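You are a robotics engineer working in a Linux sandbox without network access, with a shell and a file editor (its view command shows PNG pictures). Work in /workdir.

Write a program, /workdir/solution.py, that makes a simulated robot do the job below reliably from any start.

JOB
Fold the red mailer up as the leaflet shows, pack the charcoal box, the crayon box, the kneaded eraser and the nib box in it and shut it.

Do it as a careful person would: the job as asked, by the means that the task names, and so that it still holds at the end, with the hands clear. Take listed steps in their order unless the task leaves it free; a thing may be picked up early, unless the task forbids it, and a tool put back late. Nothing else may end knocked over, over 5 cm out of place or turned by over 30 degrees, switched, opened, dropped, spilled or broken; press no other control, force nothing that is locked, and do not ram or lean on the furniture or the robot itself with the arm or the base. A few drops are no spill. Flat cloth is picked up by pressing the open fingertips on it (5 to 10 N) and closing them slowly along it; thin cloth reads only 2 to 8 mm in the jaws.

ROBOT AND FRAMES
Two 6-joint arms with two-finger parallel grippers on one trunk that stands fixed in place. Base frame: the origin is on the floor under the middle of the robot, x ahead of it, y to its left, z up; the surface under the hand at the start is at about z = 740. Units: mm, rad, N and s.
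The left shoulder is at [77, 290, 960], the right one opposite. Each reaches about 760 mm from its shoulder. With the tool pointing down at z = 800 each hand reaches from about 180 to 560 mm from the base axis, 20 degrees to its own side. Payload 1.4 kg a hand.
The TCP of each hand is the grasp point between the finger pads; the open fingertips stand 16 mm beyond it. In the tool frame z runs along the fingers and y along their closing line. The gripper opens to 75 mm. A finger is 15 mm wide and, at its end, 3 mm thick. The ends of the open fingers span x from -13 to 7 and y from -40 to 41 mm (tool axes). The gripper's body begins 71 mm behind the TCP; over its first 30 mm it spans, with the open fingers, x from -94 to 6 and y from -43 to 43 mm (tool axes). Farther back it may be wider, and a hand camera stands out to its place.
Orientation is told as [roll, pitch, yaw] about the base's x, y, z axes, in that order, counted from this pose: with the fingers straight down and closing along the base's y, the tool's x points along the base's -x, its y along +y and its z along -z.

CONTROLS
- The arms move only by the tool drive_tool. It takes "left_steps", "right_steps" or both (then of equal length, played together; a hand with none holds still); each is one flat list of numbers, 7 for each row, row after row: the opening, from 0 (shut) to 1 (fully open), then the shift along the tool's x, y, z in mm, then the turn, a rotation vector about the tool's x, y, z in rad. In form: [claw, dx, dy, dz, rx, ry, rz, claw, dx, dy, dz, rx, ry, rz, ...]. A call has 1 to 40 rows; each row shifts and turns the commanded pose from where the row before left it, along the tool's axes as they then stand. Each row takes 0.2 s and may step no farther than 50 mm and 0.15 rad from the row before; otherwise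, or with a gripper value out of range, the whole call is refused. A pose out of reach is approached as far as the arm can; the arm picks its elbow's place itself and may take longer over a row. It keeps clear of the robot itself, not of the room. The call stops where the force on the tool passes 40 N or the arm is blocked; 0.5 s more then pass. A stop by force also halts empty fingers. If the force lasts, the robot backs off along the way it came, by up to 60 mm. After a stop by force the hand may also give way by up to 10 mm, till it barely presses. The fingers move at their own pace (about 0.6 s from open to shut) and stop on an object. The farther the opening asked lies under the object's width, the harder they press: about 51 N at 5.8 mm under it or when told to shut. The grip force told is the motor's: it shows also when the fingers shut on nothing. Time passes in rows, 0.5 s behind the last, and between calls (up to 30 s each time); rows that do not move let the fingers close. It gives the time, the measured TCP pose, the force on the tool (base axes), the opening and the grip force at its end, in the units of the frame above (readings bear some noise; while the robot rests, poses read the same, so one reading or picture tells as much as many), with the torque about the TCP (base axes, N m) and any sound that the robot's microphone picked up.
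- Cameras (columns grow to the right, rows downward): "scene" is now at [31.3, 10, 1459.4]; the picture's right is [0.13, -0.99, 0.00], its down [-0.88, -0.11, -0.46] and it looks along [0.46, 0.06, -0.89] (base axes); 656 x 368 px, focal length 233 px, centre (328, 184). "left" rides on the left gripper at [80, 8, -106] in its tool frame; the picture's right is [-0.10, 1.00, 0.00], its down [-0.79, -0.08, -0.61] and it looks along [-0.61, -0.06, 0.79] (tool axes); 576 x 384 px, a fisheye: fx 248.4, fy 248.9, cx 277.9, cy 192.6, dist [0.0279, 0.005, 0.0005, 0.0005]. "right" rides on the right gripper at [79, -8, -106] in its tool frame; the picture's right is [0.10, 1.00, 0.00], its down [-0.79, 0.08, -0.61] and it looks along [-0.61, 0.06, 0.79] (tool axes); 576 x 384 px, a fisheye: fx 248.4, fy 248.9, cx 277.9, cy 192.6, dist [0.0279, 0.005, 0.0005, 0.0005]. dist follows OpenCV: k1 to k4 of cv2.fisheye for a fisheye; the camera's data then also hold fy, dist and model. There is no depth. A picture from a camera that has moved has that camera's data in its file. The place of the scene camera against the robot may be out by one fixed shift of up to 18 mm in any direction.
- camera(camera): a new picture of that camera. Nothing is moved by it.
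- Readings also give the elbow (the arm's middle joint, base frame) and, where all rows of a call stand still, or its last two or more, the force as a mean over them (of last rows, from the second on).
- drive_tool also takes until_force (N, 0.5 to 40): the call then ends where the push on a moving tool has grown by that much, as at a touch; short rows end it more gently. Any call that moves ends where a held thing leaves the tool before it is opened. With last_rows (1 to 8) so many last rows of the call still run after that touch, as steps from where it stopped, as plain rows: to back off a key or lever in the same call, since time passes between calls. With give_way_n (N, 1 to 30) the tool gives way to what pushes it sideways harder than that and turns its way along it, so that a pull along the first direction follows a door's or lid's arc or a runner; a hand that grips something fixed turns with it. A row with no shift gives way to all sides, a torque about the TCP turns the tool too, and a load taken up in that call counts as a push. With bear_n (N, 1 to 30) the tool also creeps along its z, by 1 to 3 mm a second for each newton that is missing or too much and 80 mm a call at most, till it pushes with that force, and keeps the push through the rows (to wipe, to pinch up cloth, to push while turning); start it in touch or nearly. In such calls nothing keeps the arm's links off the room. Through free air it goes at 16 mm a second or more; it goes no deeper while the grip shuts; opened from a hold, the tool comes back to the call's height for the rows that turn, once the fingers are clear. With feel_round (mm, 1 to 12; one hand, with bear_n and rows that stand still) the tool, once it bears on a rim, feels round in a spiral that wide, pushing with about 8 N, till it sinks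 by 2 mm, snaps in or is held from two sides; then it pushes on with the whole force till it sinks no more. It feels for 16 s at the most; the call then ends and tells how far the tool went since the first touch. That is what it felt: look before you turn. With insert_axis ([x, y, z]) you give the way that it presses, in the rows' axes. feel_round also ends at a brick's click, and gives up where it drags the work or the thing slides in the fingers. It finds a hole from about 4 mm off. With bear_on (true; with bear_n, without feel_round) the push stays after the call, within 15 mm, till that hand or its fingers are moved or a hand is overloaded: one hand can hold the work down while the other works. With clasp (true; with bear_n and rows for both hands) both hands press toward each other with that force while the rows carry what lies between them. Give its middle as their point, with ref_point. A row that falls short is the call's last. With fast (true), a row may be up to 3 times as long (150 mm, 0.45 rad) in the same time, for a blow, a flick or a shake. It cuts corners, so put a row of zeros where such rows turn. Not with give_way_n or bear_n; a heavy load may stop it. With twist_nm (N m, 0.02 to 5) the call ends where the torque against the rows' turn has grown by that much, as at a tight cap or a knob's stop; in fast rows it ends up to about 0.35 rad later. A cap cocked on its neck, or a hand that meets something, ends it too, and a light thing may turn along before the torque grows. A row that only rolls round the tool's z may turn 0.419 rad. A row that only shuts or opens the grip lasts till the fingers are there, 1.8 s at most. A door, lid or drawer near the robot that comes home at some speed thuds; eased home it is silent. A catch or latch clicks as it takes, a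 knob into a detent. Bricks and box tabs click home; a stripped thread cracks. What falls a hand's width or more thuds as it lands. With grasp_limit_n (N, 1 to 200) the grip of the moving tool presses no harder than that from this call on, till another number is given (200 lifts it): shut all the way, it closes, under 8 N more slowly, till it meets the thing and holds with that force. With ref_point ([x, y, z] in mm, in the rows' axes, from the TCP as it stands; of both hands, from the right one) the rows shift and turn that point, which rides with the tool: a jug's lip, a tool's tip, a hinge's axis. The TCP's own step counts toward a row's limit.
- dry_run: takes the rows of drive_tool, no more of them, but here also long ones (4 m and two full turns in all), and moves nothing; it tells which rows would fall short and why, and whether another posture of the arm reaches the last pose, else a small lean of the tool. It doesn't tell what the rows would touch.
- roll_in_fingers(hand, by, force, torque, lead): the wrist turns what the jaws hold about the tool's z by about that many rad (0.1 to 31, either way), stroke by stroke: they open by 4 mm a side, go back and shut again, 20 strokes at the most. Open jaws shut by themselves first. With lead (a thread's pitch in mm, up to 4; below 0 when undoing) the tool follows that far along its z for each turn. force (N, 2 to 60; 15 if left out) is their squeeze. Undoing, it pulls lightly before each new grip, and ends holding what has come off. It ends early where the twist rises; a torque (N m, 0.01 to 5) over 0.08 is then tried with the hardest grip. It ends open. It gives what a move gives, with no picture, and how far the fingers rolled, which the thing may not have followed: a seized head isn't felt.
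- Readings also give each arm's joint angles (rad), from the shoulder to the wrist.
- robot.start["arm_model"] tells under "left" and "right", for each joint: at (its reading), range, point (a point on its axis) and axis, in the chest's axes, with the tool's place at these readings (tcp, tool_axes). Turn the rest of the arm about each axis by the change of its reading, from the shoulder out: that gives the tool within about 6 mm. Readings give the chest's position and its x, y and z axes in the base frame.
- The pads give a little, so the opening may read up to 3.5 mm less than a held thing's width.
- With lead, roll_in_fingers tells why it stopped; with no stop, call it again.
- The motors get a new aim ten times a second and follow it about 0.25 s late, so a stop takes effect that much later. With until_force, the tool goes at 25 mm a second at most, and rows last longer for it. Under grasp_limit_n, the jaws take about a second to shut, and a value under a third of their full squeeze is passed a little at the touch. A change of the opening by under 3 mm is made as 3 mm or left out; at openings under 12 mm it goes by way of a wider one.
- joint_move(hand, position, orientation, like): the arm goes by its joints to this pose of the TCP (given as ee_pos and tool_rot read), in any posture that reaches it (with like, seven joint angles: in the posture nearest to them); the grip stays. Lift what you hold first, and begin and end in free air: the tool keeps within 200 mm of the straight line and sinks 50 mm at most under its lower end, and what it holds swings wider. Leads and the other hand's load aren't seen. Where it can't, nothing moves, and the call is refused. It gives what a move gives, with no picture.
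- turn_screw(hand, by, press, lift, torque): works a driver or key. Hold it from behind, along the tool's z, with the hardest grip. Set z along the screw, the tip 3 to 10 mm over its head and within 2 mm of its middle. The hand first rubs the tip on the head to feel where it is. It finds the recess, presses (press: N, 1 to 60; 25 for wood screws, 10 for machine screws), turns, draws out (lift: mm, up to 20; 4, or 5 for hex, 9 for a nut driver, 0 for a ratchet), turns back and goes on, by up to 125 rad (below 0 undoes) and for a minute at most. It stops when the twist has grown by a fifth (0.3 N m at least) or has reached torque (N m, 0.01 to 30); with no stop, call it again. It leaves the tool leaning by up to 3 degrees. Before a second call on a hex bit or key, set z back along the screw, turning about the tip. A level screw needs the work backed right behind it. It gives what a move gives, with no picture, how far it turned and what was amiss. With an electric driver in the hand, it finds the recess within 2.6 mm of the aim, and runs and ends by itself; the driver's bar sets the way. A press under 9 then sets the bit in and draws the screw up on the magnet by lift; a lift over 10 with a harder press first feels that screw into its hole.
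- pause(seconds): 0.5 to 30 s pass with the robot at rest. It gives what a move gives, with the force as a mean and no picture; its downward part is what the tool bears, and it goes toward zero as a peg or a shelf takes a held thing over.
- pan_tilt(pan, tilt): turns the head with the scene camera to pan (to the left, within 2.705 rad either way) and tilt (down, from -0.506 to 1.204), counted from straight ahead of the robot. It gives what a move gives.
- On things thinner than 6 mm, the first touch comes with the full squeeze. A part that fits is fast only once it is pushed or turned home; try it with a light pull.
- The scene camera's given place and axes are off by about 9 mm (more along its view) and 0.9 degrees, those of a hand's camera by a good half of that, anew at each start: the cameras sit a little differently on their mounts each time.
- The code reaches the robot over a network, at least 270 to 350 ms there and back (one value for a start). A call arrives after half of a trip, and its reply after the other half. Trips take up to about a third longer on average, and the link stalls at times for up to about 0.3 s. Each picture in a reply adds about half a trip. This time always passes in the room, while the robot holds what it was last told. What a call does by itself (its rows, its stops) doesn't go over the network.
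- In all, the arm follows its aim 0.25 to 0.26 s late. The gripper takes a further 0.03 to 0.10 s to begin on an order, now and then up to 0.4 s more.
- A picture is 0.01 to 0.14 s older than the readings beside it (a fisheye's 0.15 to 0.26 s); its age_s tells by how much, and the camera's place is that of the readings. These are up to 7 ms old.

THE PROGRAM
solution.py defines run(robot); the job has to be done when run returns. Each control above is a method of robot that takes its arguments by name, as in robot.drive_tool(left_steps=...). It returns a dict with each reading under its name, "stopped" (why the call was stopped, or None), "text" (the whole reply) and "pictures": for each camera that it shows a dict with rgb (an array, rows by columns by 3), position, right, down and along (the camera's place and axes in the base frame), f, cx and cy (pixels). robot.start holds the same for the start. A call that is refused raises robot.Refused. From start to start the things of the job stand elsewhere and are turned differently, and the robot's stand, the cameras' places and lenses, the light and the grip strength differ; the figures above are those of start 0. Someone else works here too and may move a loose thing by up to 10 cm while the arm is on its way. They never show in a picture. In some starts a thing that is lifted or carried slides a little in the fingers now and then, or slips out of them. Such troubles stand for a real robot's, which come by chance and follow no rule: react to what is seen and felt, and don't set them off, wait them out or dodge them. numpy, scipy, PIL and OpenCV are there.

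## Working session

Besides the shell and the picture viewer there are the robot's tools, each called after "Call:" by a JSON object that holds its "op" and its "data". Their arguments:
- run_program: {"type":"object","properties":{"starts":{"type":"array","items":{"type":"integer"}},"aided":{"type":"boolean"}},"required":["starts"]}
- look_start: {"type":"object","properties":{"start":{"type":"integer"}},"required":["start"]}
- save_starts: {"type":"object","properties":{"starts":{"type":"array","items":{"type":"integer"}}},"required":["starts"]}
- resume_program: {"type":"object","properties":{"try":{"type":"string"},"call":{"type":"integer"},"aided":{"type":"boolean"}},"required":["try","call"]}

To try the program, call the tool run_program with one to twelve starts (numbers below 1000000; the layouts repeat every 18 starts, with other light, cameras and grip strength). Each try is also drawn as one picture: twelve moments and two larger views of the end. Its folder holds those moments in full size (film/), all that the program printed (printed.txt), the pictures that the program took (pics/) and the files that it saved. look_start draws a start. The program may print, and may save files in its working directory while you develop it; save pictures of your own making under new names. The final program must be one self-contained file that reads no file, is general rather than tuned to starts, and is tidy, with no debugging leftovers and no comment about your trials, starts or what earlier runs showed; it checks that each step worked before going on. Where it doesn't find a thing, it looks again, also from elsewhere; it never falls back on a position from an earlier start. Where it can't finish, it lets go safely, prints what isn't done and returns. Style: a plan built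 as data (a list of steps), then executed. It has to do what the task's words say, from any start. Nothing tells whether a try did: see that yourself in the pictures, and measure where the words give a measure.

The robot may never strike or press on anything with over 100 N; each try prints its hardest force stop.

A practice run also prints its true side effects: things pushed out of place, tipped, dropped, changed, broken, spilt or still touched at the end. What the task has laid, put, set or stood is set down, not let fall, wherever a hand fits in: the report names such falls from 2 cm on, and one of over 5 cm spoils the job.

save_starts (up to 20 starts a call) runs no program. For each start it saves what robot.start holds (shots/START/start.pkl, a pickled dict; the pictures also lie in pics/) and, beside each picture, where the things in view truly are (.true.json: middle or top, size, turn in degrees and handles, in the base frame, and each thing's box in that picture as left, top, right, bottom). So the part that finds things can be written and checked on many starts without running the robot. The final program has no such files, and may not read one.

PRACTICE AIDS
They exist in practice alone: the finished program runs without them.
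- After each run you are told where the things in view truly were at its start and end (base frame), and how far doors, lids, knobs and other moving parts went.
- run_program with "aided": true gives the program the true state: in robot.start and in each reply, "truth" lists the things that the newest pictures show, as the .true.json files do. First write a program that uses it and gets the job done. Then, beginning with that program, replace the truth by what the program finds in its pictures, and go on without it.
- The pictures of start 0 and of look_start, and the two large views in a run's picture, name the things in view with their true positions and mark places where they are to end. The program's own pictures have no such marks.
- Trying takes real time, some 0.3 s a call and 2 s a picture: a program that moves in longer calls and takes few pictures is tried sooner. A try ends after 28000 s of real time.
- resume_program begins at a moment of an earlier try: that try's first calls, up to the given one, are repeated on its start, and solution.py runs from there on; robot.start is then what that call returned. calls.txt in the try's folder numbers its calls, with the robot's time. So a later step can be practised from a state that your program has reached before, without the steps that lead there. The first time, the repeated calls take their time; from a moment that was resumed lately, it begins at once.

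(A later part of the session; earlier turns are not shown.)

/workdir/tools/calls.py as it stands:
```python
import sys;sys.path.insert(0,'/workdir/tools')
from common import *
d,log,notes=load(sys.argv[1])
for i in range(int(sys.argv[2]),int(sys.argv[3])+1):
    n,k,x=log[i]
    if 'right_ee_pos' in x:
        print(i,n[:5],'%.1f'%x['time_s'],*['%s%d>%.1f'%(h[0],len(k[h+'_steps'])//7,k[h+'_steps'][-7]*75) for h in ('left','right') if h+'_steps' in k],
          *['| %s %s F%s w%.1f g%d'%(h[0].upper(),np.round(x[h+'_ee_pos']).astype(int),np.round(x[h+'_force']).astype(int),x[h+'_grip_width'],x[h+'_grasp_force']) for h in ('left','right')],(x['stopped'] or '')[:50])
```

```bash
cd /workdir && cat src/walls.py
```

```text
LIFTED = 9.0


def pry(job, grip):
    """Tips a flat flap up by its edge while the other finger bears on the card beyond its crease."""
    hand, way, wide, shut = grip.hand, grip.prying, grip.length + 22, grip.length - 3
    job.misses[pry, grip] += 1
    job.travel({hand: [way(86.5, wide).but(50 * EZ), way(86.5, wide).but(10 * EZ)]}, 50)
    job.go(hand, way(86.5, wide).but(-3 * EZ), way(86.5, wide, 22, -300), speed=3)
    job.go(hand, *[way(86.5, shut, 22, -300, 7)] * 2, grasp_limit_n=19)
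    job.note('closed', hand)
    job.go(hand, *[way(angle, shut, 22, min(160, 12 * (angle - 90)), 7)
                   for angle in (*range(88, 112, 2), 120, 127)], speed=3)
    job.note('pry', hand)
    job.bent(grip.name, 42)
    last = job.goal(hand).but(opening=70)
    job.go(hand, last, last.free(), last.free(10 * EZ), last.free(60 * EZ, R=grip.tool(100)), speed=10,
           grasp_limit_n=200)


def take(job, grip):
    """Slips one finger under a flap that stands a little off the table and pinches it; tells how deep."""
    hand, R = grip.hand, grip.tool(PINCH_ANGLE)
    edge = grip.hinge + grip.length * grip.along(job.angles[grip.name])
    depth = min(24.0, (edge[2] - 4.5) / grip.along(PINCH_ANGLE)[2] + 2)

    def way(shift, opening):
        return Way(R, edge + (depth - 2) * R[:, 2] + shift, opening, point=fingertip(R, grip.out, opening))
    above = [way(22 * grip.out + 50 * EZ, 22), way(22 * grip.out + 8 * EZ, 22)]
    under = [way(22 * grip.out, 22), way(-3 * grip.out, 22), *[way(-3 * grip.out + EZ, 9)] * 3, *[way(3 * EZ, 0)] * 3]
    job.misses[take, grip] += 1
    job.travel({hand: above}, 50)
    job.go(hand, *under, *[grip.way(PINCH_ANGLE, depth)] * 2, speed=4)
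    job.note('taken', hand, 'scene')
    if not pinched(job, hand):
        raise Trouble('the flap was missed')
    return depth


def cost(job, grip, room, act):
    """What speaks against a grip: little room, the hand's lean, and how often it has failed."""
    if room <= 0.03:
        return np.inf
    return (0.25 / room) ** 2 + grip.lean / (12 if act is pry else 75) + job.misses[act, grip]


def best_grip(job, name, act, hands=HANDS, box=None):
    """The cost of the best grip to pry or to take a flap with, and that grip."""
    def room(grip):
        return min(0.4, job.room(grip.hand, grip.ways_to_pry() if act is pry else grip.ways_to_take(), box))
    return min(((cost(job, g, room(g), act), g) for g in grips(name) if g.hand in hands), key=lambda option: option[0])


def carries(job, poses):
    """The cheapest way to slide the flat blank through poses, flap by flap: its cost, first grip and first stretch."""
    best = [(np.inf, None)] * (len(poses) - 1) + [(0.0, None)]
    for i, name in product(range(len(poses) - 2, -1, -1), SPOTS):
        lifting = 0 if job.angles[name] >= LIFTED else SPOTS[name][2] + best_grip(job, name, pry, box=poses[i])[0] / 4
        for grip in grips(name) if lifting < np.inf else ():
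            least = min(0.4, job.room(grip.hand, grip.ways_to_take(), poses[i]))
            for j in range(i + 1, len(poses)):
                least = least > 0.03 and min(least, job.room(grip.hand, grip.ways_to_slide(), poses[j]))
                if least < 0.03:
                    break
                total = best[j][0] + 1 + lifting + cost(job, grip, least, take)
                best[i] = min(best[i], (total, (grip, poses[i + 1:j + 1])), key=lambda plan: plan[0])
    return best[0]


def best_carry(job):
    goal = job.sideways()
    nearer = pose(None, -50 * EX) @ goal
    routes = slide(job.box, goal), slide(job.box, goal, 1.0), slide(job.box, nearer) + slide(nearer, goal)
    return cheapest(carries(job, [job.box] + route) for route in routes)


def slide_round(job):
    """Lifts a flap of the flat blank, or, with that done, slides the blank by it as far as is best."""
    grip, path = best_carry(job)
    if job.angles[grip.name] < LIFTED:
        lift_edge(job, grip.name)
    else:
        depth = take(job, grip)
        held = grip.way(SLIDE_ANGLE, depth, press=1, torque=100)
        path = [box @ pose(None, 10 * grip.out) for box in path]
        job.move({grip.hand: [held.carried(box) for box in [job.box] + path]}, 14)
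        job.box, job.misses[take, grip] = path[-1], 0
        job.note('slid', grip.hand, 'scene')
        job.bent(grip.name, SLIDE_ANGLE)
        let_go(job, grip, SLIDE_ANGLE - 8, depth, 52)
        job.box = job.box @ pose(None, -10 * grip.out)
    job.look(grip.name)


def pinched(job, hand):
    return 1.0 < job.arms[hand].width < 5.0


def let_go(job, grip, angle, depth, opening=30.0):
    job.go(grip.hand, grip.way(angle, depth), *[grip.way(angle, depth, opening)] * 2, speed=8)
    job.go(grip.hand, grip.way(angle, -35, opening))


def pinch(job, grip, depth, height=90.0):
    """Takes a flap that stands clear of the table."""
    angle = job.angles[grip.name]
    job.travel({grip.hand: [grip.way(angle, -30, 32), grip.way(angle, -5, 32)]}, height)
    job.go(grip.hand, grip.way(angle, depth, 32), *[grip.way(angle, depth)] * 3, speed=7)


def lift_edge(job, name):
    pry(job, cheapest([best_grip(job, name, pry)]))


def press_flat(job, name):
    """Presses a bent flap down again, with one fingertip on each side of its crease."""
    ways = [(g, Way(g.tool(90), g.hinge + 3 * g.out + EZ, 56, -18 * EZ, CORNER)) for g in grips(name)]
    hand, way = cheapest((cost(job, g, job.room(g.hand, [way, way.free(60 * EZ)]), press_flat), (g.hand, way))
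                         for g, way in ways)
    job.travel({hand: [way.free(60 * EZ), way.free(28 * EZ)]}, 60)
    job.go(hand, way.free(-3 * EZ), *[way] * 15, speed=4)
    job.note('flat', hand, hand, 'scene')
    job.angles[name] = 15
    job.let_up(hand)


def hold_floor(job, y):
    """Presses the floor down with the right hand, which hops there if it is pressing elsewhere."""
    R = tool(swung(-EY, EZ, 43), -EX, 15)
    way = Way(R, (0, y, CARD), 0, -19 * EZ, fingertip(R, -EZ, 0, 2.5))
    if job.goal('right').force.any():
        job.let_up('right', 14 * EZ)
        job.go('right', way.free(8 * EZ), speed=8)
    else:
        job.travel({'right': [way.free(70 * EZ), way.free(10 * EZ)]}, 90 + job.angles['floor'])
    job.go('right', way.free(-3 * EZ), way, speed=4)


def draw_back_up(job):
    """Draws the lid up by its flap, taut, so that it is the back wall's crease that gives."""
    def way(grip, angle, depth, share=0.0, opening=0.0):
        T = frames({'back': angle, 'lid': 5 * share})['lid'] @ pose(None, -CARD / 2 * EZ)
        tuck = np.interp(angle, (0, 20, 50, 100), (PINCH_ANGLE, 26, 16, -28)) - 5 * share
        return grip.way(tuck, depth, opening).carried(T).but(force=5 * share * swung(EY, EZ, angle + 22))

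    def room(grip):
        raised = [ease('left', job.box @ way(grip, angle, 15).pose) for angle in (50, 96)]
        return min(0.4, job.room('left', grip.ways_to_take()), *raised)
    grip = cheapest((cost(job, g, room(g), take) + abs(g.hinge[0]) / 200, g) for g in grips('tuck') if g.hand == 'left')
    hold_floor(job, 0)
    depth = take(job, grip)
    job.go('left', *[way(grip, angle, depth, min(1, angle / 20)) for angle in range(12, 97, 12)], speed=12)
    job.note('drawn', 'left', 'scene')
    if not pinched(job, 'left'):
        raise Trouble('the lid slipped out of the fingers')
    job.go('left', way(grip, 85, depth, 0.7), way(grip, 70, depth, 0.4), way(grip, 52, depth), speed=14)
    hold_floor(job, -33)
    job.go('left', *[way(grip, 52, depth, opening=40)] * 2, way(grip, 52, -30, opening=40),
           way(grip, 25, -40, opening=40), speed=14)
    job.angles.update(back=52, tuck=3)
    job.look('back', 'tuck')


def lid_point(angle, radius, x=0.0):
    """A point on the outer face of the back wall and lid while they stand in one plane."""
    return np.array([x, 51.6, CARD / 2]) + radius * swung(EY, EZ, angle) - CARD / 2 * swung(EY, EZ, angle + 90)


def raise_back(job):
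    """Pushes the back wall far over from behind, low down, so that it springs back to upright."""
    def way(angle, radius, slope, share=1.0):
        R = tool(swung(EY, EZ, slope), -EX, 15)
        return Way(R, lid_point(angle, radius), 0, share * 210 / radius * swung(EY, EZ, angle + 90),
                   fingertip(R, -EY, 0, 2.5))
    if job.angles['back'] < 25:
        draw_back_up(job)
    else:
        hold_floor(job, -33)
    job.travel({'left': [way(8, 170, 42, 0)]}, 50)
    job.go('left', way(13, 80, 42, 0), way(20, 46, 42, 0), way(35, 41, 42, 0), speed=14)
    job.note('under', 'left', 'scene')
    job.go('left', way(55, 42, 42, 0), way(72, 44, 42, 0.3), way(90, 45, 46, 0.8), way(110, 47, 52, 1.2), speed=6)
    job.note('110', 'left', 'scene')
    job.go('left', way(126, 48, 56, 1.6), way(142, 48, 60, 2.2), way(160, 47, 64, 3.2), speed=6)
    job.robot.pause(seconds=12)
    job.note('164', 'left')
    job.bent('back', 146)
    job.go('left', way(145, 47, 60, 0.7), way(125, 47, 54, 0.3), way(100, 46, 50, 0), way(70, 45, 45, 0),
           way(35, 90, 45, 0), speed=10)
    job.let_up('right', 80 * swung(-EY, EZ, 50))


def raise_front(job):
    grip = cheapest([best_grip(job, 'front', take, ['right'])])
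    depth = take(job, grip)
    job.go(grip.hand, *[grip.way(angle, depth, press=2, torque=200) for angle in (60, 80, 97)], speed=6)
    job.robot.pause(seconds=4)
    job.note('97', grip.hand, grip.hand, 'scene')
    job.go(grip.hand, grip.way(76, depth), speed=6)
    job.bent('front', 100)
    let_go(job, grip, 52, depth)
```

```bash
cd /workdir && cat src/arm.py && cat src/plan.py && grep -n "let_up" src/*.py | grep -v res.py
```

```text
TIP = np.array([0.0, 0.0, 16.0])
LAG = np.array([4.8, 6.0, 9.0, 6.8, 7.3, 6.2]) * 1e-3
LAG_BY_LOAD = np.array([0.0, 0.85, 0.0, 2.0, 4.0, 0.0]) * 1e-3


class Trouble(Exception):
    """A step could not be done."""


class Way:
    """A waypoint: the tool's turn, where a point of it is, the jaws' opening and the force put on things there."""

    def __init__(self, R, at, opening, force=(0, 0, 0), point=TIP, torque=(0, 0, 0)):
        self.R, self.opening = R, float(opening)
        self.at, self.force, self.point, self.torque = [np.array(v, float) for v in (at, force, point, torque)]
        self.pose = pose(R, self.at - R @ self.point)

    def but(self, shift=0.0, **changes):
        kept = dict(R=self.R, at=self.at + shift, opening=self.opening, force=self.force, point=self.point,
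                    torque=self.torque)
        return Way(**{**kept, **changes})

    def free(self, shift=0.0, **changes):
        return self.but(shift, **{'force': (0, 0, 0), 'torque': (0, 0, 0), **changes})

    def carried(self, T):
        R = T[:3, :3]
        return Way(R @ self.R, apply(T, self.at), self.opening, R @ self.force, self.point, R @ self.torque)

    def about(self, point):
        lever = self.R @ (self.point - point)
        return self.but(-lever, point=point, torque=self.torque + np.cross(lever, self.force))

    def toward(self, other, t):
        start = self.about(other.point)
        at, force, torque = [(1 - t) * getattr(start, k) + t * getattr(other, k) for k in ('at', 'force', 'torque')]
        return Way(self.R @ turn(t * rotvec(self.R.T @ other.R)), at, other.opening, force, other.point, torque)

    def rows_to(self, other, speed):
        start = self.about(other.point)
        return 1 + int(max(np.linalg.norm(other.at - start.at) / speed,
                           np.linalg.norm(rotvec(self.R.T @ other.R)) / min(0.11, 0.04 + speed / 200),
                           np.linalg.norm((other.force - self.force) * [1, 1, 0.4]) / 1.3,
                           abs(other.opening - self.opening) / 20))


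class Arm:
    """Turns true tool poses into rows for the motors, allowing for the arm's flaws and its joints' friction."""

    def __init__(self, hand, reply):
        self.hand = hand
        self.flaws = FLAW_MEAN.copy()
        self.heading = np.zeros(6)
        self.read(reply)
        self.rest(self.reading, 75.0)
        self.mount = inv(self.reading) @ camera_pose(reply['pictures'][hand])

    def read(self, reply):
        self.reading = read_pose(reply, self.hand)
        self.q = joints(self.hand, self.reading)[0]
        self.width = reply[self.hand + '_grip_width']

    def rest(self, command, opening):
        """Starts afresh from where the hand has come to rest."""
        self.command, self.aim = command, self.q
        self.goal = self.here(opening)

    def trail(self):
        return joints(self.hand, self.command)[0] - self.q

    def load(self):
        return gravity(self.hand, self.q) - STIFFNESS * self.trail()

    def now(self):
        return true_pose(self.hand, self.flaws, self.q, self.load())

    def here(self, opening, point=TIP):
        T = self.now()
        return Way(T[:3, :3], apply(T, point), opening, point=point)

    def laden(self):
        """Whether the jaws are shut on something thicker than card."""
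        return self.goal.opening == 0 and self.width > 11

    def solve(self, way):
        """Motor angles that truly give this waypoint, their room to the limits, and the lead the command needs."""
        wrench = np.r_[way.force, way.about(np.zeros(3)).torque] / 1e3
        q, room = joints(self.hand, way.pose)
        for _ in range(3):
            push, weight = jacobian(self.hand, q).T @ wrench, gravity(self.hand, q)
            lead = push / STIFFNESS + self.heading * (LAG + LAG_BY_LOAD * np.abs(weight - push))
            truly = true_pose(self.hand, self.flaws, q, weight - STIFFNESS * lead)
            q, room = joints(self.hand, way.pose @ inv(truly) @ forward(self.hand, q))
        return q, room, lead

    def row(self, way):
        self.heading = np.clip(self.heading + (self.solve(way)[0] - self.aim) / 0.003, -1, 1)
        self.aim, _, lead = self.solve(way)
        command = forward(self.hand, self.aim + lead)
        step = inv(self.command) @ command
        shift, spin = step[:3, 3], rotvec(step[:3, :3])
        share = 1 / max(1.0, np.linalg.norm(shift) / 49.0, np.linalg.norm(spin) / 0.148)
        self.command, self.goal = self.command @ pose(turn(share * spin), share * shift), way
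        return [min(1.0, max(0.0, way.opening / 75.0)), *(share * shift), *(share * spin)]


class Rig:
    """Both arms, driven together along waypoints."""

    def __init__(self, robot):
        self.robot = robot
        self.arms = {hand: Arm(hand, robot.start) for hand in HANDS}
        self.heard, self.views, self.jolts, self.slips = '', [], 0, 0

    def read(self, reply):
        """Takes in the reply to a move, which outdates the last views."""
        self.heard, self.views = self.heard + reply['text'], []
        for arm in self.arms.values():
            arm.read(reply)
        return reply

    def move(self, paths, speed=25.0, frame=np.eye(4), **options):
        """Takes each hand through its waypoints, the n-th ones together; speed is in mm a row."""
        last, rows = {hand: self.arms[hand].goal for hand in paths}, []
        for k in range(max(map(len, paths.values()))):
            ahead = {hand: path[min(k, len(path) - 1)].carried(frame) for hand, path in paths.items()}
            n = max(last[hand].rows_to(ahead[hand], speed) for hand in paths)
            rows += [{hand: last[hand].toward(ahead[hand], (i + 1) / n) for hand in paths} for i in range(n)]
            last = ahead
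        for hand in paths:
            if min(self.arms[hand].solve(row[hand])[1] for row in rows) < -0.01:
                raise Trouble('the %s hand cannot reach far enough' % hand)
        while rows:
            rows = rows[self.play(rows[:40], options):]

    def play(self, rows, options):
        """Sends rows to the robot and tells how many are done. A slip, or a jolt at the pressing hand, may pass."""
        steps = {hand + '_steps': [] for hand in rows[0]}
        commands = [{hand: arm.command for hand, arm in self.arms.items()}]
        for row in rows:
            for hand, way in row.items():
                steps[hand + '_steps'] += map(float, self.arms[hand].row(way))
            commands.append({hand: arm.command for hand, arm in self.arms.items()})
        try:
            reply = self.read(self.robot.drive_tool(**steps, **options))
        except self.robot.Refused as refusal:
            for hand, arm in self.arms.items():
                arm.rest(commands[0][hand], arm.width)
            raise Trouble('a move was refused: %s' % refusal)
        why, short = reply['stopped'] or '', re.search(r'out of reach.*?row (\d+)', reply['text'])
        if not (why or short):
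            return len(rows)
        pressing = {hand: [arm.goal] for hand, arm in self.arms.items() if hand not in rows[0] and arm.goal.force.any()}
        for hand, arm in self.arms.items():
            arm.rest(arm.reading if why else commands[int(short.group(1))][hand], arm.goal.opening)
        row, slipped = re.search(r'row (\d+)', why), 'left the tool' in why
        jolted = any('(%s hand): the force' % hand in why and np.linalg.norm(reply[hand + '_force']) < 10
                     for hand in pressing)
        self.jolts, self.slips = self.jolts + jolted, self.slips + slipped
        if not (slipped and self.slips < 20 or jolted and self.jolts < 3):
            raise Trouble('a move was cut short: ' + (why or 'out of reach'))
        if pressing:
            self.move(pressing)
        return min(int(row.group(1)) if row else len(rows), len(rows) - 1)

    def settle(self, hand):
        """Sends a hand that is in free air outright to the pose that its rows should have added up to."""
        command = self.arms[hand].command
        orientation = Rot.from_matrix(command[:3, :3] @ DOWN).as_euler('xyz').tolist()
        with suppress(self.robot.Refused):
            self.read(self.robot.joint_move(hand=hand, position=command[:3, 3].tolist(), orientation=orientation))


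Step = namedtuple('Step', 'name act creases done tries')


def bent(crease, least, slack=0.0):
    """The check that a crease is bent; from the second try on, it allows for the slack in what the views tell."""
    return lambda job: job.angles[crease] >= least - slack * (job.tried > 1)


def in_place(act):
    """The act, except that a flat blank that has been pushed off its place is first slid back."""
    return lambda job: (act if job.angles['back'] > 10 or job.lies_at(job.sideways(), 45, 18) else slide_round)(job)


PLAN = [
    Step('find the mailer and measure the arms', measure_arms, [], lambda job: job.measured, 3),
    Step('find the things to pack', find_items, [], lambda job: job.leftmost, 2),
    Step('make room', make_room, [], lambda job: not misplaced(job), 14),
    Step('slide the mailer round', slide_round, list(SPOTS), lambda job: job.lies_at(job.sideways(), 15, 7), 16),
    *[Step('press the %s wing flat' % WORKER[s], partial(press_flat, name='wing' + TAG[s]), ['wing' + TAG[s]],
           lambda job, s=s: job.angles['wing' + TAG[s]] < 25, 2) for s in (-1, 1)],
    Step("lift the front wall's edge", in_place(partial(lift_edge, name='front')), ['front'], bent('front', LIFTED), 8),
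    Step("lift the lid's edge", in_place(partial(lift_edge, name='tuck')), ['tuck'], bent('tuck', LIFTED), 8),
    Step('raise the back wall', in_place(raise_back), ['back', 'lid', 'tuck', 'back ear L', 'back ear R'],
         bent('back', 81, 11), 6),
    Step('raise the front wall', raise_front, ['front'], bent('front', 38, 4), 3),
    Step('turn the front wall to the robot', turn_round, [], partial(can_hold, s=1), 4),
    *[Step('fold the %s %s ear in' % (WORKER[s], wall), partial(fold_ear, s=s, wall=wall), [wall + ' ear' + TAG[s]],
           bent(wall + ' ear' + TAG[s], 65, 4), 4) for s in (1, -1) for wall in ('front', 'back')],
    *[Step('roll the %s side wall in' % nth, fold_side, ['outer L', 'outer R', 'top L', 'top R', 'wing L', 'wing R'],
           lambda job, count=count: len(job.clicked) >= count, 5) for count, nth in ((1, 'first'), (2, 'second'))],
    Step("fold the lid's tuck flap", partial(tip_tuck, s=1), ['lid', 'tuck'], bent('tuck', 68, 4), 3),
    *[Step("fold the lid's %s wing" % WORKER[s], partial(fold_wing, s=s), ['lid', 'wing' + TAG[s]],
           bent('wing' + TAG[s], 83, 4), 4) for s in (1, -1)],
    *[Step('pack the ' + name, partial(pack, name=name), [], lambda job, name=name: name in job.packed, 6)
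      for name in SLOTS],
    Step('shut the lid', shut_lid, ['lid', 'tuck', 'wing L', 'wing R'],
         lambda job: job.lid_home and job.angles['lid'] > 76, 10),
]


def back_off(job):
    """Lowers what is carried, opens the jaws a little and draws both hands back along their fingers and aside."""
    for hand in sorted(HANDS, key=lambda hand: hand == job.holder):
        arm = job.arms[hand]
        if arm.laden():
            way = arm.here(0)
            with suppress(Trouble):
                job.move({hand: [way.but((TABLE + 4 - way.at[2]) * EZ)]}, 5, until_force=8)
        way = arm.here(arm.goal.opening)
        opened = way.but(opening=arm.width + 20)
        with suppress(Trouble):
            job.move({hand: [way, opened, opened, opened.but(-45 * way.R[:, 2])]}, 10, grasp_limit_n=200)
        with suppress(Trouble):
            job.home(hand)
    if job.holder:
        job.holder, job.angles['front'] = None, job.front_rest


def attempt(job, step, act):
    job.jolts = job.slips = 0
    try:
        act(job)
    except (Trouble, ValueError) as trouble:
        print('%s: %s' % (step.name, trouble))
        job.tell([f.name + ':%d' % f.lineno for f in traceback.extract_tb(trouble.__traceback__)][1:5])
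        back_off(job)


def carry_out(job, step):
    """Tries a step till it is seen to be done; tells whether it is."""
    job.tried = 0
    while job.tried < step.tries and not (job.views and step.done(job)):
        job.tried += 1
        job.begin(step)
        if job.views or not job.measured:
            attempt(job, step, step.act)
        if job.measured and not job.views:
            attempt(job, step, lambda job: job.look(*step.creases))
        if job.holder and not step.done(job):
            attempt(job, step, lambda job: release_front(job, *step.creases))
    return job.views and step.done(job)


def run(robot):
    job = Job(robot)
    for number, step in enumerate(PLAN):
        if not carry_out(job, step):
            back_off(job)
            print('Not done: ' + '; '.join(step.name for step in PLAN[number:]))
            return
    print('The mailer is folded, packed and shut.')
src/job.py:135:    def let_up(self, hand, shift=70 * EZ):
src/lid.py:89:    job.let_up(hand, 40 * EZ)
src/lid.py:133:    job.let_up(WORKER[-s], np.array([-s * 30, 0, 35]))
src/lid.py:158:    job.let_up(WORKER[-s], np.array([-s * 30, 0, 35]))
src/m6.py:2:    job.sync();hold_side(job,-1);shut(job,1);job.let_up('left',np.array([-30,0,35]));job.home();job.look();job.robot.pause(seconds=10);job.look()
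src/walls.py:124:    job.let_up(hand)
src/walls.py:132:        job.let_up('right', 14 * EZ)
src/walls.py:190:    job.let_up('right', 80 * swung(-EY, EZ, 50))
```

```bash
cd /workdir && cat go.sh && cat src/devjob.py && ls runs | tail -8 && cat runs/118_start104/out.txt | cut -c1-250 | head -60
```

```text
#!/bin/bash
# go.sh [run call]   (LAST=n limits the plan)
cd /workdir; python tools/res.py $1 $2; ./build.sh kin.py cam.py model.py calib.py shape.py eyes.py track.py spot.py arm.py flap.py job.py survey.py walls.py sides.py lid.py items.py plan.py dev.py res.py devjob.py
import traceback,time as _time
SHORT={'front wall':'front','back wall':'back','lid':'lid','lid tuck flap':'tuck','tuck flap':'tuck'}
for _t,_n in (('L','left'),('R','right')):
    SHORT.update({_n+' '+k:v+' '+_t for k,v in {'front ear':'front ear','back ear':'back ear','outer wall':'outer','wall top':'top','inner wall':'inner','lid wing':'wing'}.items()})
class Dev(Job):
    def __init__(s,robot):
        if RESUME: robot.start['pictures']={h:dict(position=[0,0,0],right=[1,0,0],down=[0,1,0],along=[0,0,1]) for h in HANDS}
        Job.__init__(s,robot); s.r=robot; s.off=None; s.true=None; s.ang={}; s.things={}; s.fresh=set(); s.shots=[]; s.looks=[]; s.step=0; s.told={}
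        if RESUME:
            st=_pk.loads(RESUME)
            for h,d in st.pop('arms').items(): d['goal']=Way(*d['goal']);s.arms[h].__dict__.update(d)
            s.__dict__.update(st)
            if s.leaflet is None: s.leaflet=np.array([(s.far+.15*z,y,740+z) for y in range(-250,110,10) for z in range(0,260,10)])
    def n(s): return FIRST+len(s.r.log)-1
    def tell(s,*a): print('   ',*a)
    def tell_seek(s,name,views,merit,place):
        e=(place_of(inv(s.off@s.things[name])@place)*[1,1,57.3]) if name in s.things and s.off is not None else np.zeros(3);e[2]=(e[2]+90)%180-90
        if merit<0.75 or np.abs(e).max()>5: print('    seek',name,[v.name[0] for v in views],round(merit,2),place_of(place).round(1),'err',e.round())
    def begin(s,step):
        s.step=PLAN.index(step);s.r.states[s.n()]=s.state()
        print('==',s.n(),step.name,'t=%d'%[l[2]['time_s'] for l in s.r.log if 'time_s' in l[2]][-1])
    def state(s):
        st={k:v for k,v in s.__dict__.items() if k not in('r','robot','arms','views','shots','looks','heard','misses')}
        st['arms']={h:dict(a.__dict__,goal=(a.goal.R,a.goal.at,a.goal.opening,a.goal.force,a.goal.point,a.goal.torque)) for h,a in s.arms.items()}
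        return _pk.dumps(st)
    def move(s,*a,**k):
        n=len(s.heard)
        try: Job.move(s,*a,**k)
        finally:
            ex=[l for l in s.heard[n:].replace('time_s','\ntime_s').split('\n') if l and not l.startswith(('left_','right_','left joints','right joints','chest','head','time','stops so'))]
            if ex: print('%4d TEXT'%s.n(),[l[:75] for l in ex])
            s.r.states[s.n()]=s.state()
    def shot(s,c):
        x=Job.shot(s,c);s.shots.append((s.n(),dict(x.__dict__,picture=dict(x.picture,rgb=cv2.imencode('.png',x.picture['rgb'])[1]))))
        for t in s.r.log[-1][2].get('truth',[]):
            if t['name']=='red mailer': s.true=on_table(*t['centre'][:2],np.radians(t['yaw'])); s.m=t
            elif 'now' in t: n=SHORT.get(t['name'][11:],t['name'][11:]);s.ang[n]=t['now'];s.fresh.add(n)
            elif 'centre' in t and 'yaw' in t: s.things[t['name']]=on_table(*t['centre'][:2],np.radians(t['yaw']))
        return x
    def truly(s):
        if s.true is None: return print()
        if s.off is None: s.off=s.box@inv(s.true)
        new={k:v for k,v in s.ang.items() if abs(v-s.told.get(k,0))>2.5};s.told.update(new)
        print(' | true',(place_of(inv(s.box)@s.off@s.true)*[1,1,57.3]).round().astype(int),'z %d tilt %d'%(s.m['centre'][2]-741,s.m['tilt']) if s.m['tilt'] else '',{k:round(v) for k,v in new.items()} or '')
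    def note(s,tag,h,*cams):
        a=s.arms[h];g=s.goal(h)
        print('%4d'%s.n(),tag,h[0],'off',(s.where(h,g.point)-g.at).round().astype(int),'F',(s.box[:3,:3].T@a.felt(g.point)).round().astype(int),'w',a.width,end='')
        if 'truth' in s.r.start:
            for c in dict.fromkeys(cams or [h]): s.shot(c)
        s.truly()
    def look(s,*creases):
        s.fresh=set();before=(s.box.copy(),dict(s.angles));s.share=-1
        try: Job.look(s,*creases)
        finally:
            s.looks.append((s.n(),len(s.views),before,creases,s.box.copy(),dict(s.angles),{k:s.ang[k] for k in s.fresh}))
            print('%4d look q %.2f moved'%(s.n(),s.share),(place_of(inv(before[0])@s.box)*[1,1,57.3]).round().astype(int),{k:round(s.angles[k]) for k in s.angles if k in creases or abs(s.angles[k]-before[1][k])>2.5} or '',
                  *['ERR %s %+d'%(k,s.angles[k]-s.ang[k]) for k in s.fresh if k in (*WATCHED,*creases) and abs(s.angles[k]-s.ang[k])>4],end='');s.truly()
            s.r.states[s.n()]=s.state()
def run(robot):
    robot=Logged(robot);job=Dev(robot)
    try:
        if RESUME: job.look()
        for step in PLAN[[p.name for p in PLAN].index(FROM) if FROM else job.step:LAST]:
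            if not carry_out(job,step): print('FAILED',step.name);back_off(job);break
        else: print('DONE')
    except Exception: print(traceback.format_exc()[-1200:])
    finally:
        print('cpu',round(_time.process_time()));robot.dump();_pk.dump((job.shots,job.looks,job.flaws,job.off),open('shots.pkl','wb'))
114_start97
114_start98
114_start99
115_start104
115_start99
116_start104
117_start104
118_start104
 163 look q 0.93 moved [0 0 0] 
== 163 raise the back wall t=510
 167 taken l off [5 1 0] F [ 0 -1 -1] w 2.1
 168 drawn l off [8 7 1] F [-1 -2  6] w 2.1
 177 look q 0.87 moved [-2 -7  1] {'back': 41, 'tuck': 4}
 179 under l off [-1  5 -4] F [ 0 -2 -2] w 0.0
 180 110 l off [-1  2 -5] F [ 0 -5 -1] w 0.0
 182 164 l off [-3  6  9] F [  1  -9 -19] w 0.0
 184 TEXT ['stopped in row 8 (right hand): the force on the tool passed its limit at 40']
raise the back wall: a move was cut short: stopped in row 8 (right hand): the force on the tool passed its limit at 40 N (the readings are from after the stop); the commanded pose is now the measured one
    ['<lambda>:2079', 'raise_back:1388', 'let_up:1044', 'go:1010']
 193 look q 0.87 moved [ 2 -2  0] {'back': 82, 'lid': 0, 'tuck': -1, 'back ear L': -12, 'back ear R': -13}
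== 193 raise the front wall t=605
 195 taken r off [1 6 9] F [ 0  0 -3] w 2.7
 197 97 r off [2 4 1] F [ 0 -2 -2] w 2.4
 205 look q 0.87 moved [-1  1  0] {'front': 53}
== 205 turn the front wall to the robot t=642
 215 look q 0.93 moved [ 4 -3  0] 
DONE
cpu 15
```

```bash
cd /workdir && for f in job walls plan lid sides items arm; do diff src_0700/$f.py src/$f.py; done; python tools/calls.py 118/104 182 186 2>&1 | cut -c1-600 | head -40; cat src/flap.py
```

```text
38c38
<         self.misses = Counter()
---
>         self.tried, self.misses = 0, Counter()
136,137c136,138
<         way = self.goal(hand)
<         self.go(hand, way.free(), way.free(6 * EZ), way.free(14 * EZ), way.free(shift))
---
>         """Ends a press. Shut jaws are parted on the way, lest the card stay caught in them."""
>         way = self.goal(hand).free()
>         self.go(hand, way, *[way.but(up, opening=max(way.opening, 12)) for up in (3 * EZ, 6 * EZ, 14 * EZ, shift)])
130,132c130,133
<     way, last = Way(R, (0, y, CARD), 14, -20 * EZ, fingertip(R, -EZ, 14, 2.5)), job.goal('right')
<     if last.force.any():
<         job.go('right', last.free(), last.free(8 * EZ), way.free(8 * EZ), speed=8)
---
>     way = Way(R, (0, y, CARD), 0, -19 * EZ, fingertip(R, -EZ, 0, 2.5))
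>     if job.goal('right').force.any():
>         job.let_up('right', 14 * EZ)
>         job.go('right', way.free(8 * EZ), speed=8)
4,5c4,6
< def bent(crease, least):
<     return lambda job: job.angles[crease] >= least
---
> def bent(crease, least, slack=0.0):
>     """The check that a crease is bent; from the second try on, it allows for the slack in what the views tell."""
>     return lambda job: job.angles[crease] >= least - slack * (job.tried > 1)
23,24c24,25
<          bent('back', 81), 6),
<     Step('raise the front wall', raise_front, ['front'], bent('front', 38), 3),
---
>          bent('back', 81, 11), 6),
>     Step('raise the front wall', raise_front, ['front'], bent('front', 38, 4), 3),
27c28
<            bent(wall + ' ear' + TAG[s], 65), 3) for s in (1, -1) for wall in ('front', 'back')],
---
>            bent(wall + ' ear' + TAG[s], 65, 4), 4) for s in (1, -1) for wall in ('front', 'back')],
30c31
<     Step("fold the lid's tuck flap", partial(tip_tuck, s=1), ['lid', 'tuck'], bent('tuck', 68), 3),
---
>     Step("fold the lid's tuck flap", partial(tip_tuck, s=1), ['lid', 'tuck'], bent('tuck', 68, 4), 3),
32c33
<            bent('wing' + TAG[s], 83), 3) for s in (1, -1)],
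---
>            bent('wing' + TAG[s], 83, 4), 4) for s in (1, -1)],
70,72c71,73
<     for _ in range(step.tries):
<         if job.views and step.done(job):
<             break
---
>     job.tried = 0
>     while job.tried < step.tries and not (job.views and step.done(job)):
>         job.tried += 1
Traceback (most recent call last):
  File "/workdir/tools/calls.py", line 5, in <module>
    n,k,x=log[i]
          ~~~^^^
IndexError: list index out of range
CORNER = TIP + 6.0 * EX
MIDDLE = np.array([0.0, 35.0, 0.0])
PINCH_ANGLE, SLIDE_ANGLE = 42.0, 70.0


def swung(a, b, degrees):
    return np.cos(np.radians(degrees)) * np.asarray(a) + np.sin(np.radians(degrees)) * np.asarray(b)


def tool(back, camera, lean=0.0):
    """Tool axes with the wrist toward back, then leaned toward the side that the camera is on."""
    z = -swung(back, camera, lean)
    y = unit(np.cross(z, camera))
    return np.column_stack([np.cross(y, z), y, z])


def fingertip(R, toward, opening, outside=0.0):
    """The tool point at the corner of the finger that lies toward a direction."""
    return CORNER + (opening / 2 + outside) * np.sign(R[:, 1] @ toward) * EY


def ease(hand, T):
    """How well an arm holds a pose: the room in its joints, and between its wrist and the stand's plate."""
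    q, room = joints(hand, T)
    _, axes, at = chain(hand, q)
    balls = np.array([at[3], (at[2] + at[3]) / 2, at[4] + 60 * SIDE[hand] * axes[4], at[4],
                      *apply(T, [(85, 0, -120), (-70, 0, -85)])])
    gap = np.hypot(np.maximum(balls[:, 0] - 150, 0), np.maximum(balls[:, 2] - 895, 0))
    return min(room, (gap - [52, 46, 46, 36, 27, 46]).min() / 100)


def placed(x, y, degrees):
    """The box's pose with the blank's middle at x, y, turned from where the lid points straight ahead."""
    return on_table(x, y, np.radians(degrees - 90)) @ pose(None, -MIDDLE)


def slide(start, end, haste=2.5):
    """Poses of the box on its way from one to another, turning about the blank's middle."""
    a, b = apply(start, MIDDLE), apply(end, MIDDLE)
    spin = rotvec(end[:3, :3] @ start[:3, :3].T)
    count = 1 + int(max(np.linalg.norm(spin) / 0.13, np.linalg.norm(b - a) / 30))
    return [pose(turn(t * spin) @ start[:3, :3], a + min(1.0, haste * t) * (b - a)) @ pose(None, -MIDDLE)
            for t in np.linspace(0, 1, count + 1)[1:]]


class Grip:
    """A way for one hand to take a flap whose crease lies on the table."""

    def __init__(self, hand, name, hinge, length, camera, lean):
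        self.hand, self.name, self.length, self.lean = hand, name, length, lean
        self.hinge, self.axis = np.array([*hinge, CARD / 2]), PANELS[name][2]
        self.out, self.camera = np.cross(EZ, self.axis), camera * self.axis

    def along(self, angle):
        return swung(self.out, EZ, angle)

    def tool(self, angle):
        return tool(self.along(angle), self.camera, self.lean)

    def way(self, angle, depth, opening=0.0, press=0.0, torque=0.0):
        lever = (self.length - depth) * self.along(angle)
        return Way(self.tool(angle), self.hinge + lever, opening, -press * EZ, CORNER,
                   torque * self.axis + press * np.cross(lever, EZ))

    def ease(self, box, angles, depth=15.0):
        return min(ease(self.hand, box @ self.way(angle, depth).pose) for angle in angles)

    def ways_to_take(self):
        edge = self.hinge + self.length * self.out
        return [Way(self.tool(PINCH_ANGLE), edge + 15 * self.out, 0), self.way(PINCH_ANGLE, 15)]

    def ways_to_slide(self):
        return [self.way(SLIDE_ANGLE, 20), self.way(SLIDE_ANGLE - 8, -35)]

    def prying(self, angle, opening, press=0.0, torque=0.0, push=0.0):
        """The jaws span the flap, with one finger on the card just beyond its crease."""
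        return Way(self.tool(angle), self.hinge - 11 * self.out + EZ, opening, -press * EZ - push * self.out,
                   fingertip(self.tool(90), -self.out, self.length + 11), torque * self.axis)

    def ways_to_pry(self):
        return [self.prying(86, 0, 22, -300, 7), self.prying(127, 0, 22, 160, 7), self.prying(127, 0),
                self.prying(86, 0).but(55 * EZ), Way(self.tool(90), self.hinge + 55 * self.out, 0)]


SPOTS = {'front': ([(-40, -51.6), (40, -51.6)], 52.1, 0), 'tuck': ([(-35, 203.8), (0, 203.8), (35, 203.8)], 45.6, 0),
         **{name + tag: ([(s * x, y)], length, bother) for tag, s in ((' L', -1), (' R', 1))
            for name, x, y, length, bother in (('front ear', 94.8, -73, 46.7, 1), ('wing', 86.9, 164, 43.1, 8))}}


@cache
def grips(name):
    hinges, length, _ = SPOTS[name]
    return [Grip(hand, name, hinge + 4 * camera * PANELS[name][2][:2], length, camera, lean)
            for hand in HANDS for hinge in hinges for camera in (-1, 1) for lean in (0, 8, 19, 32)]
```

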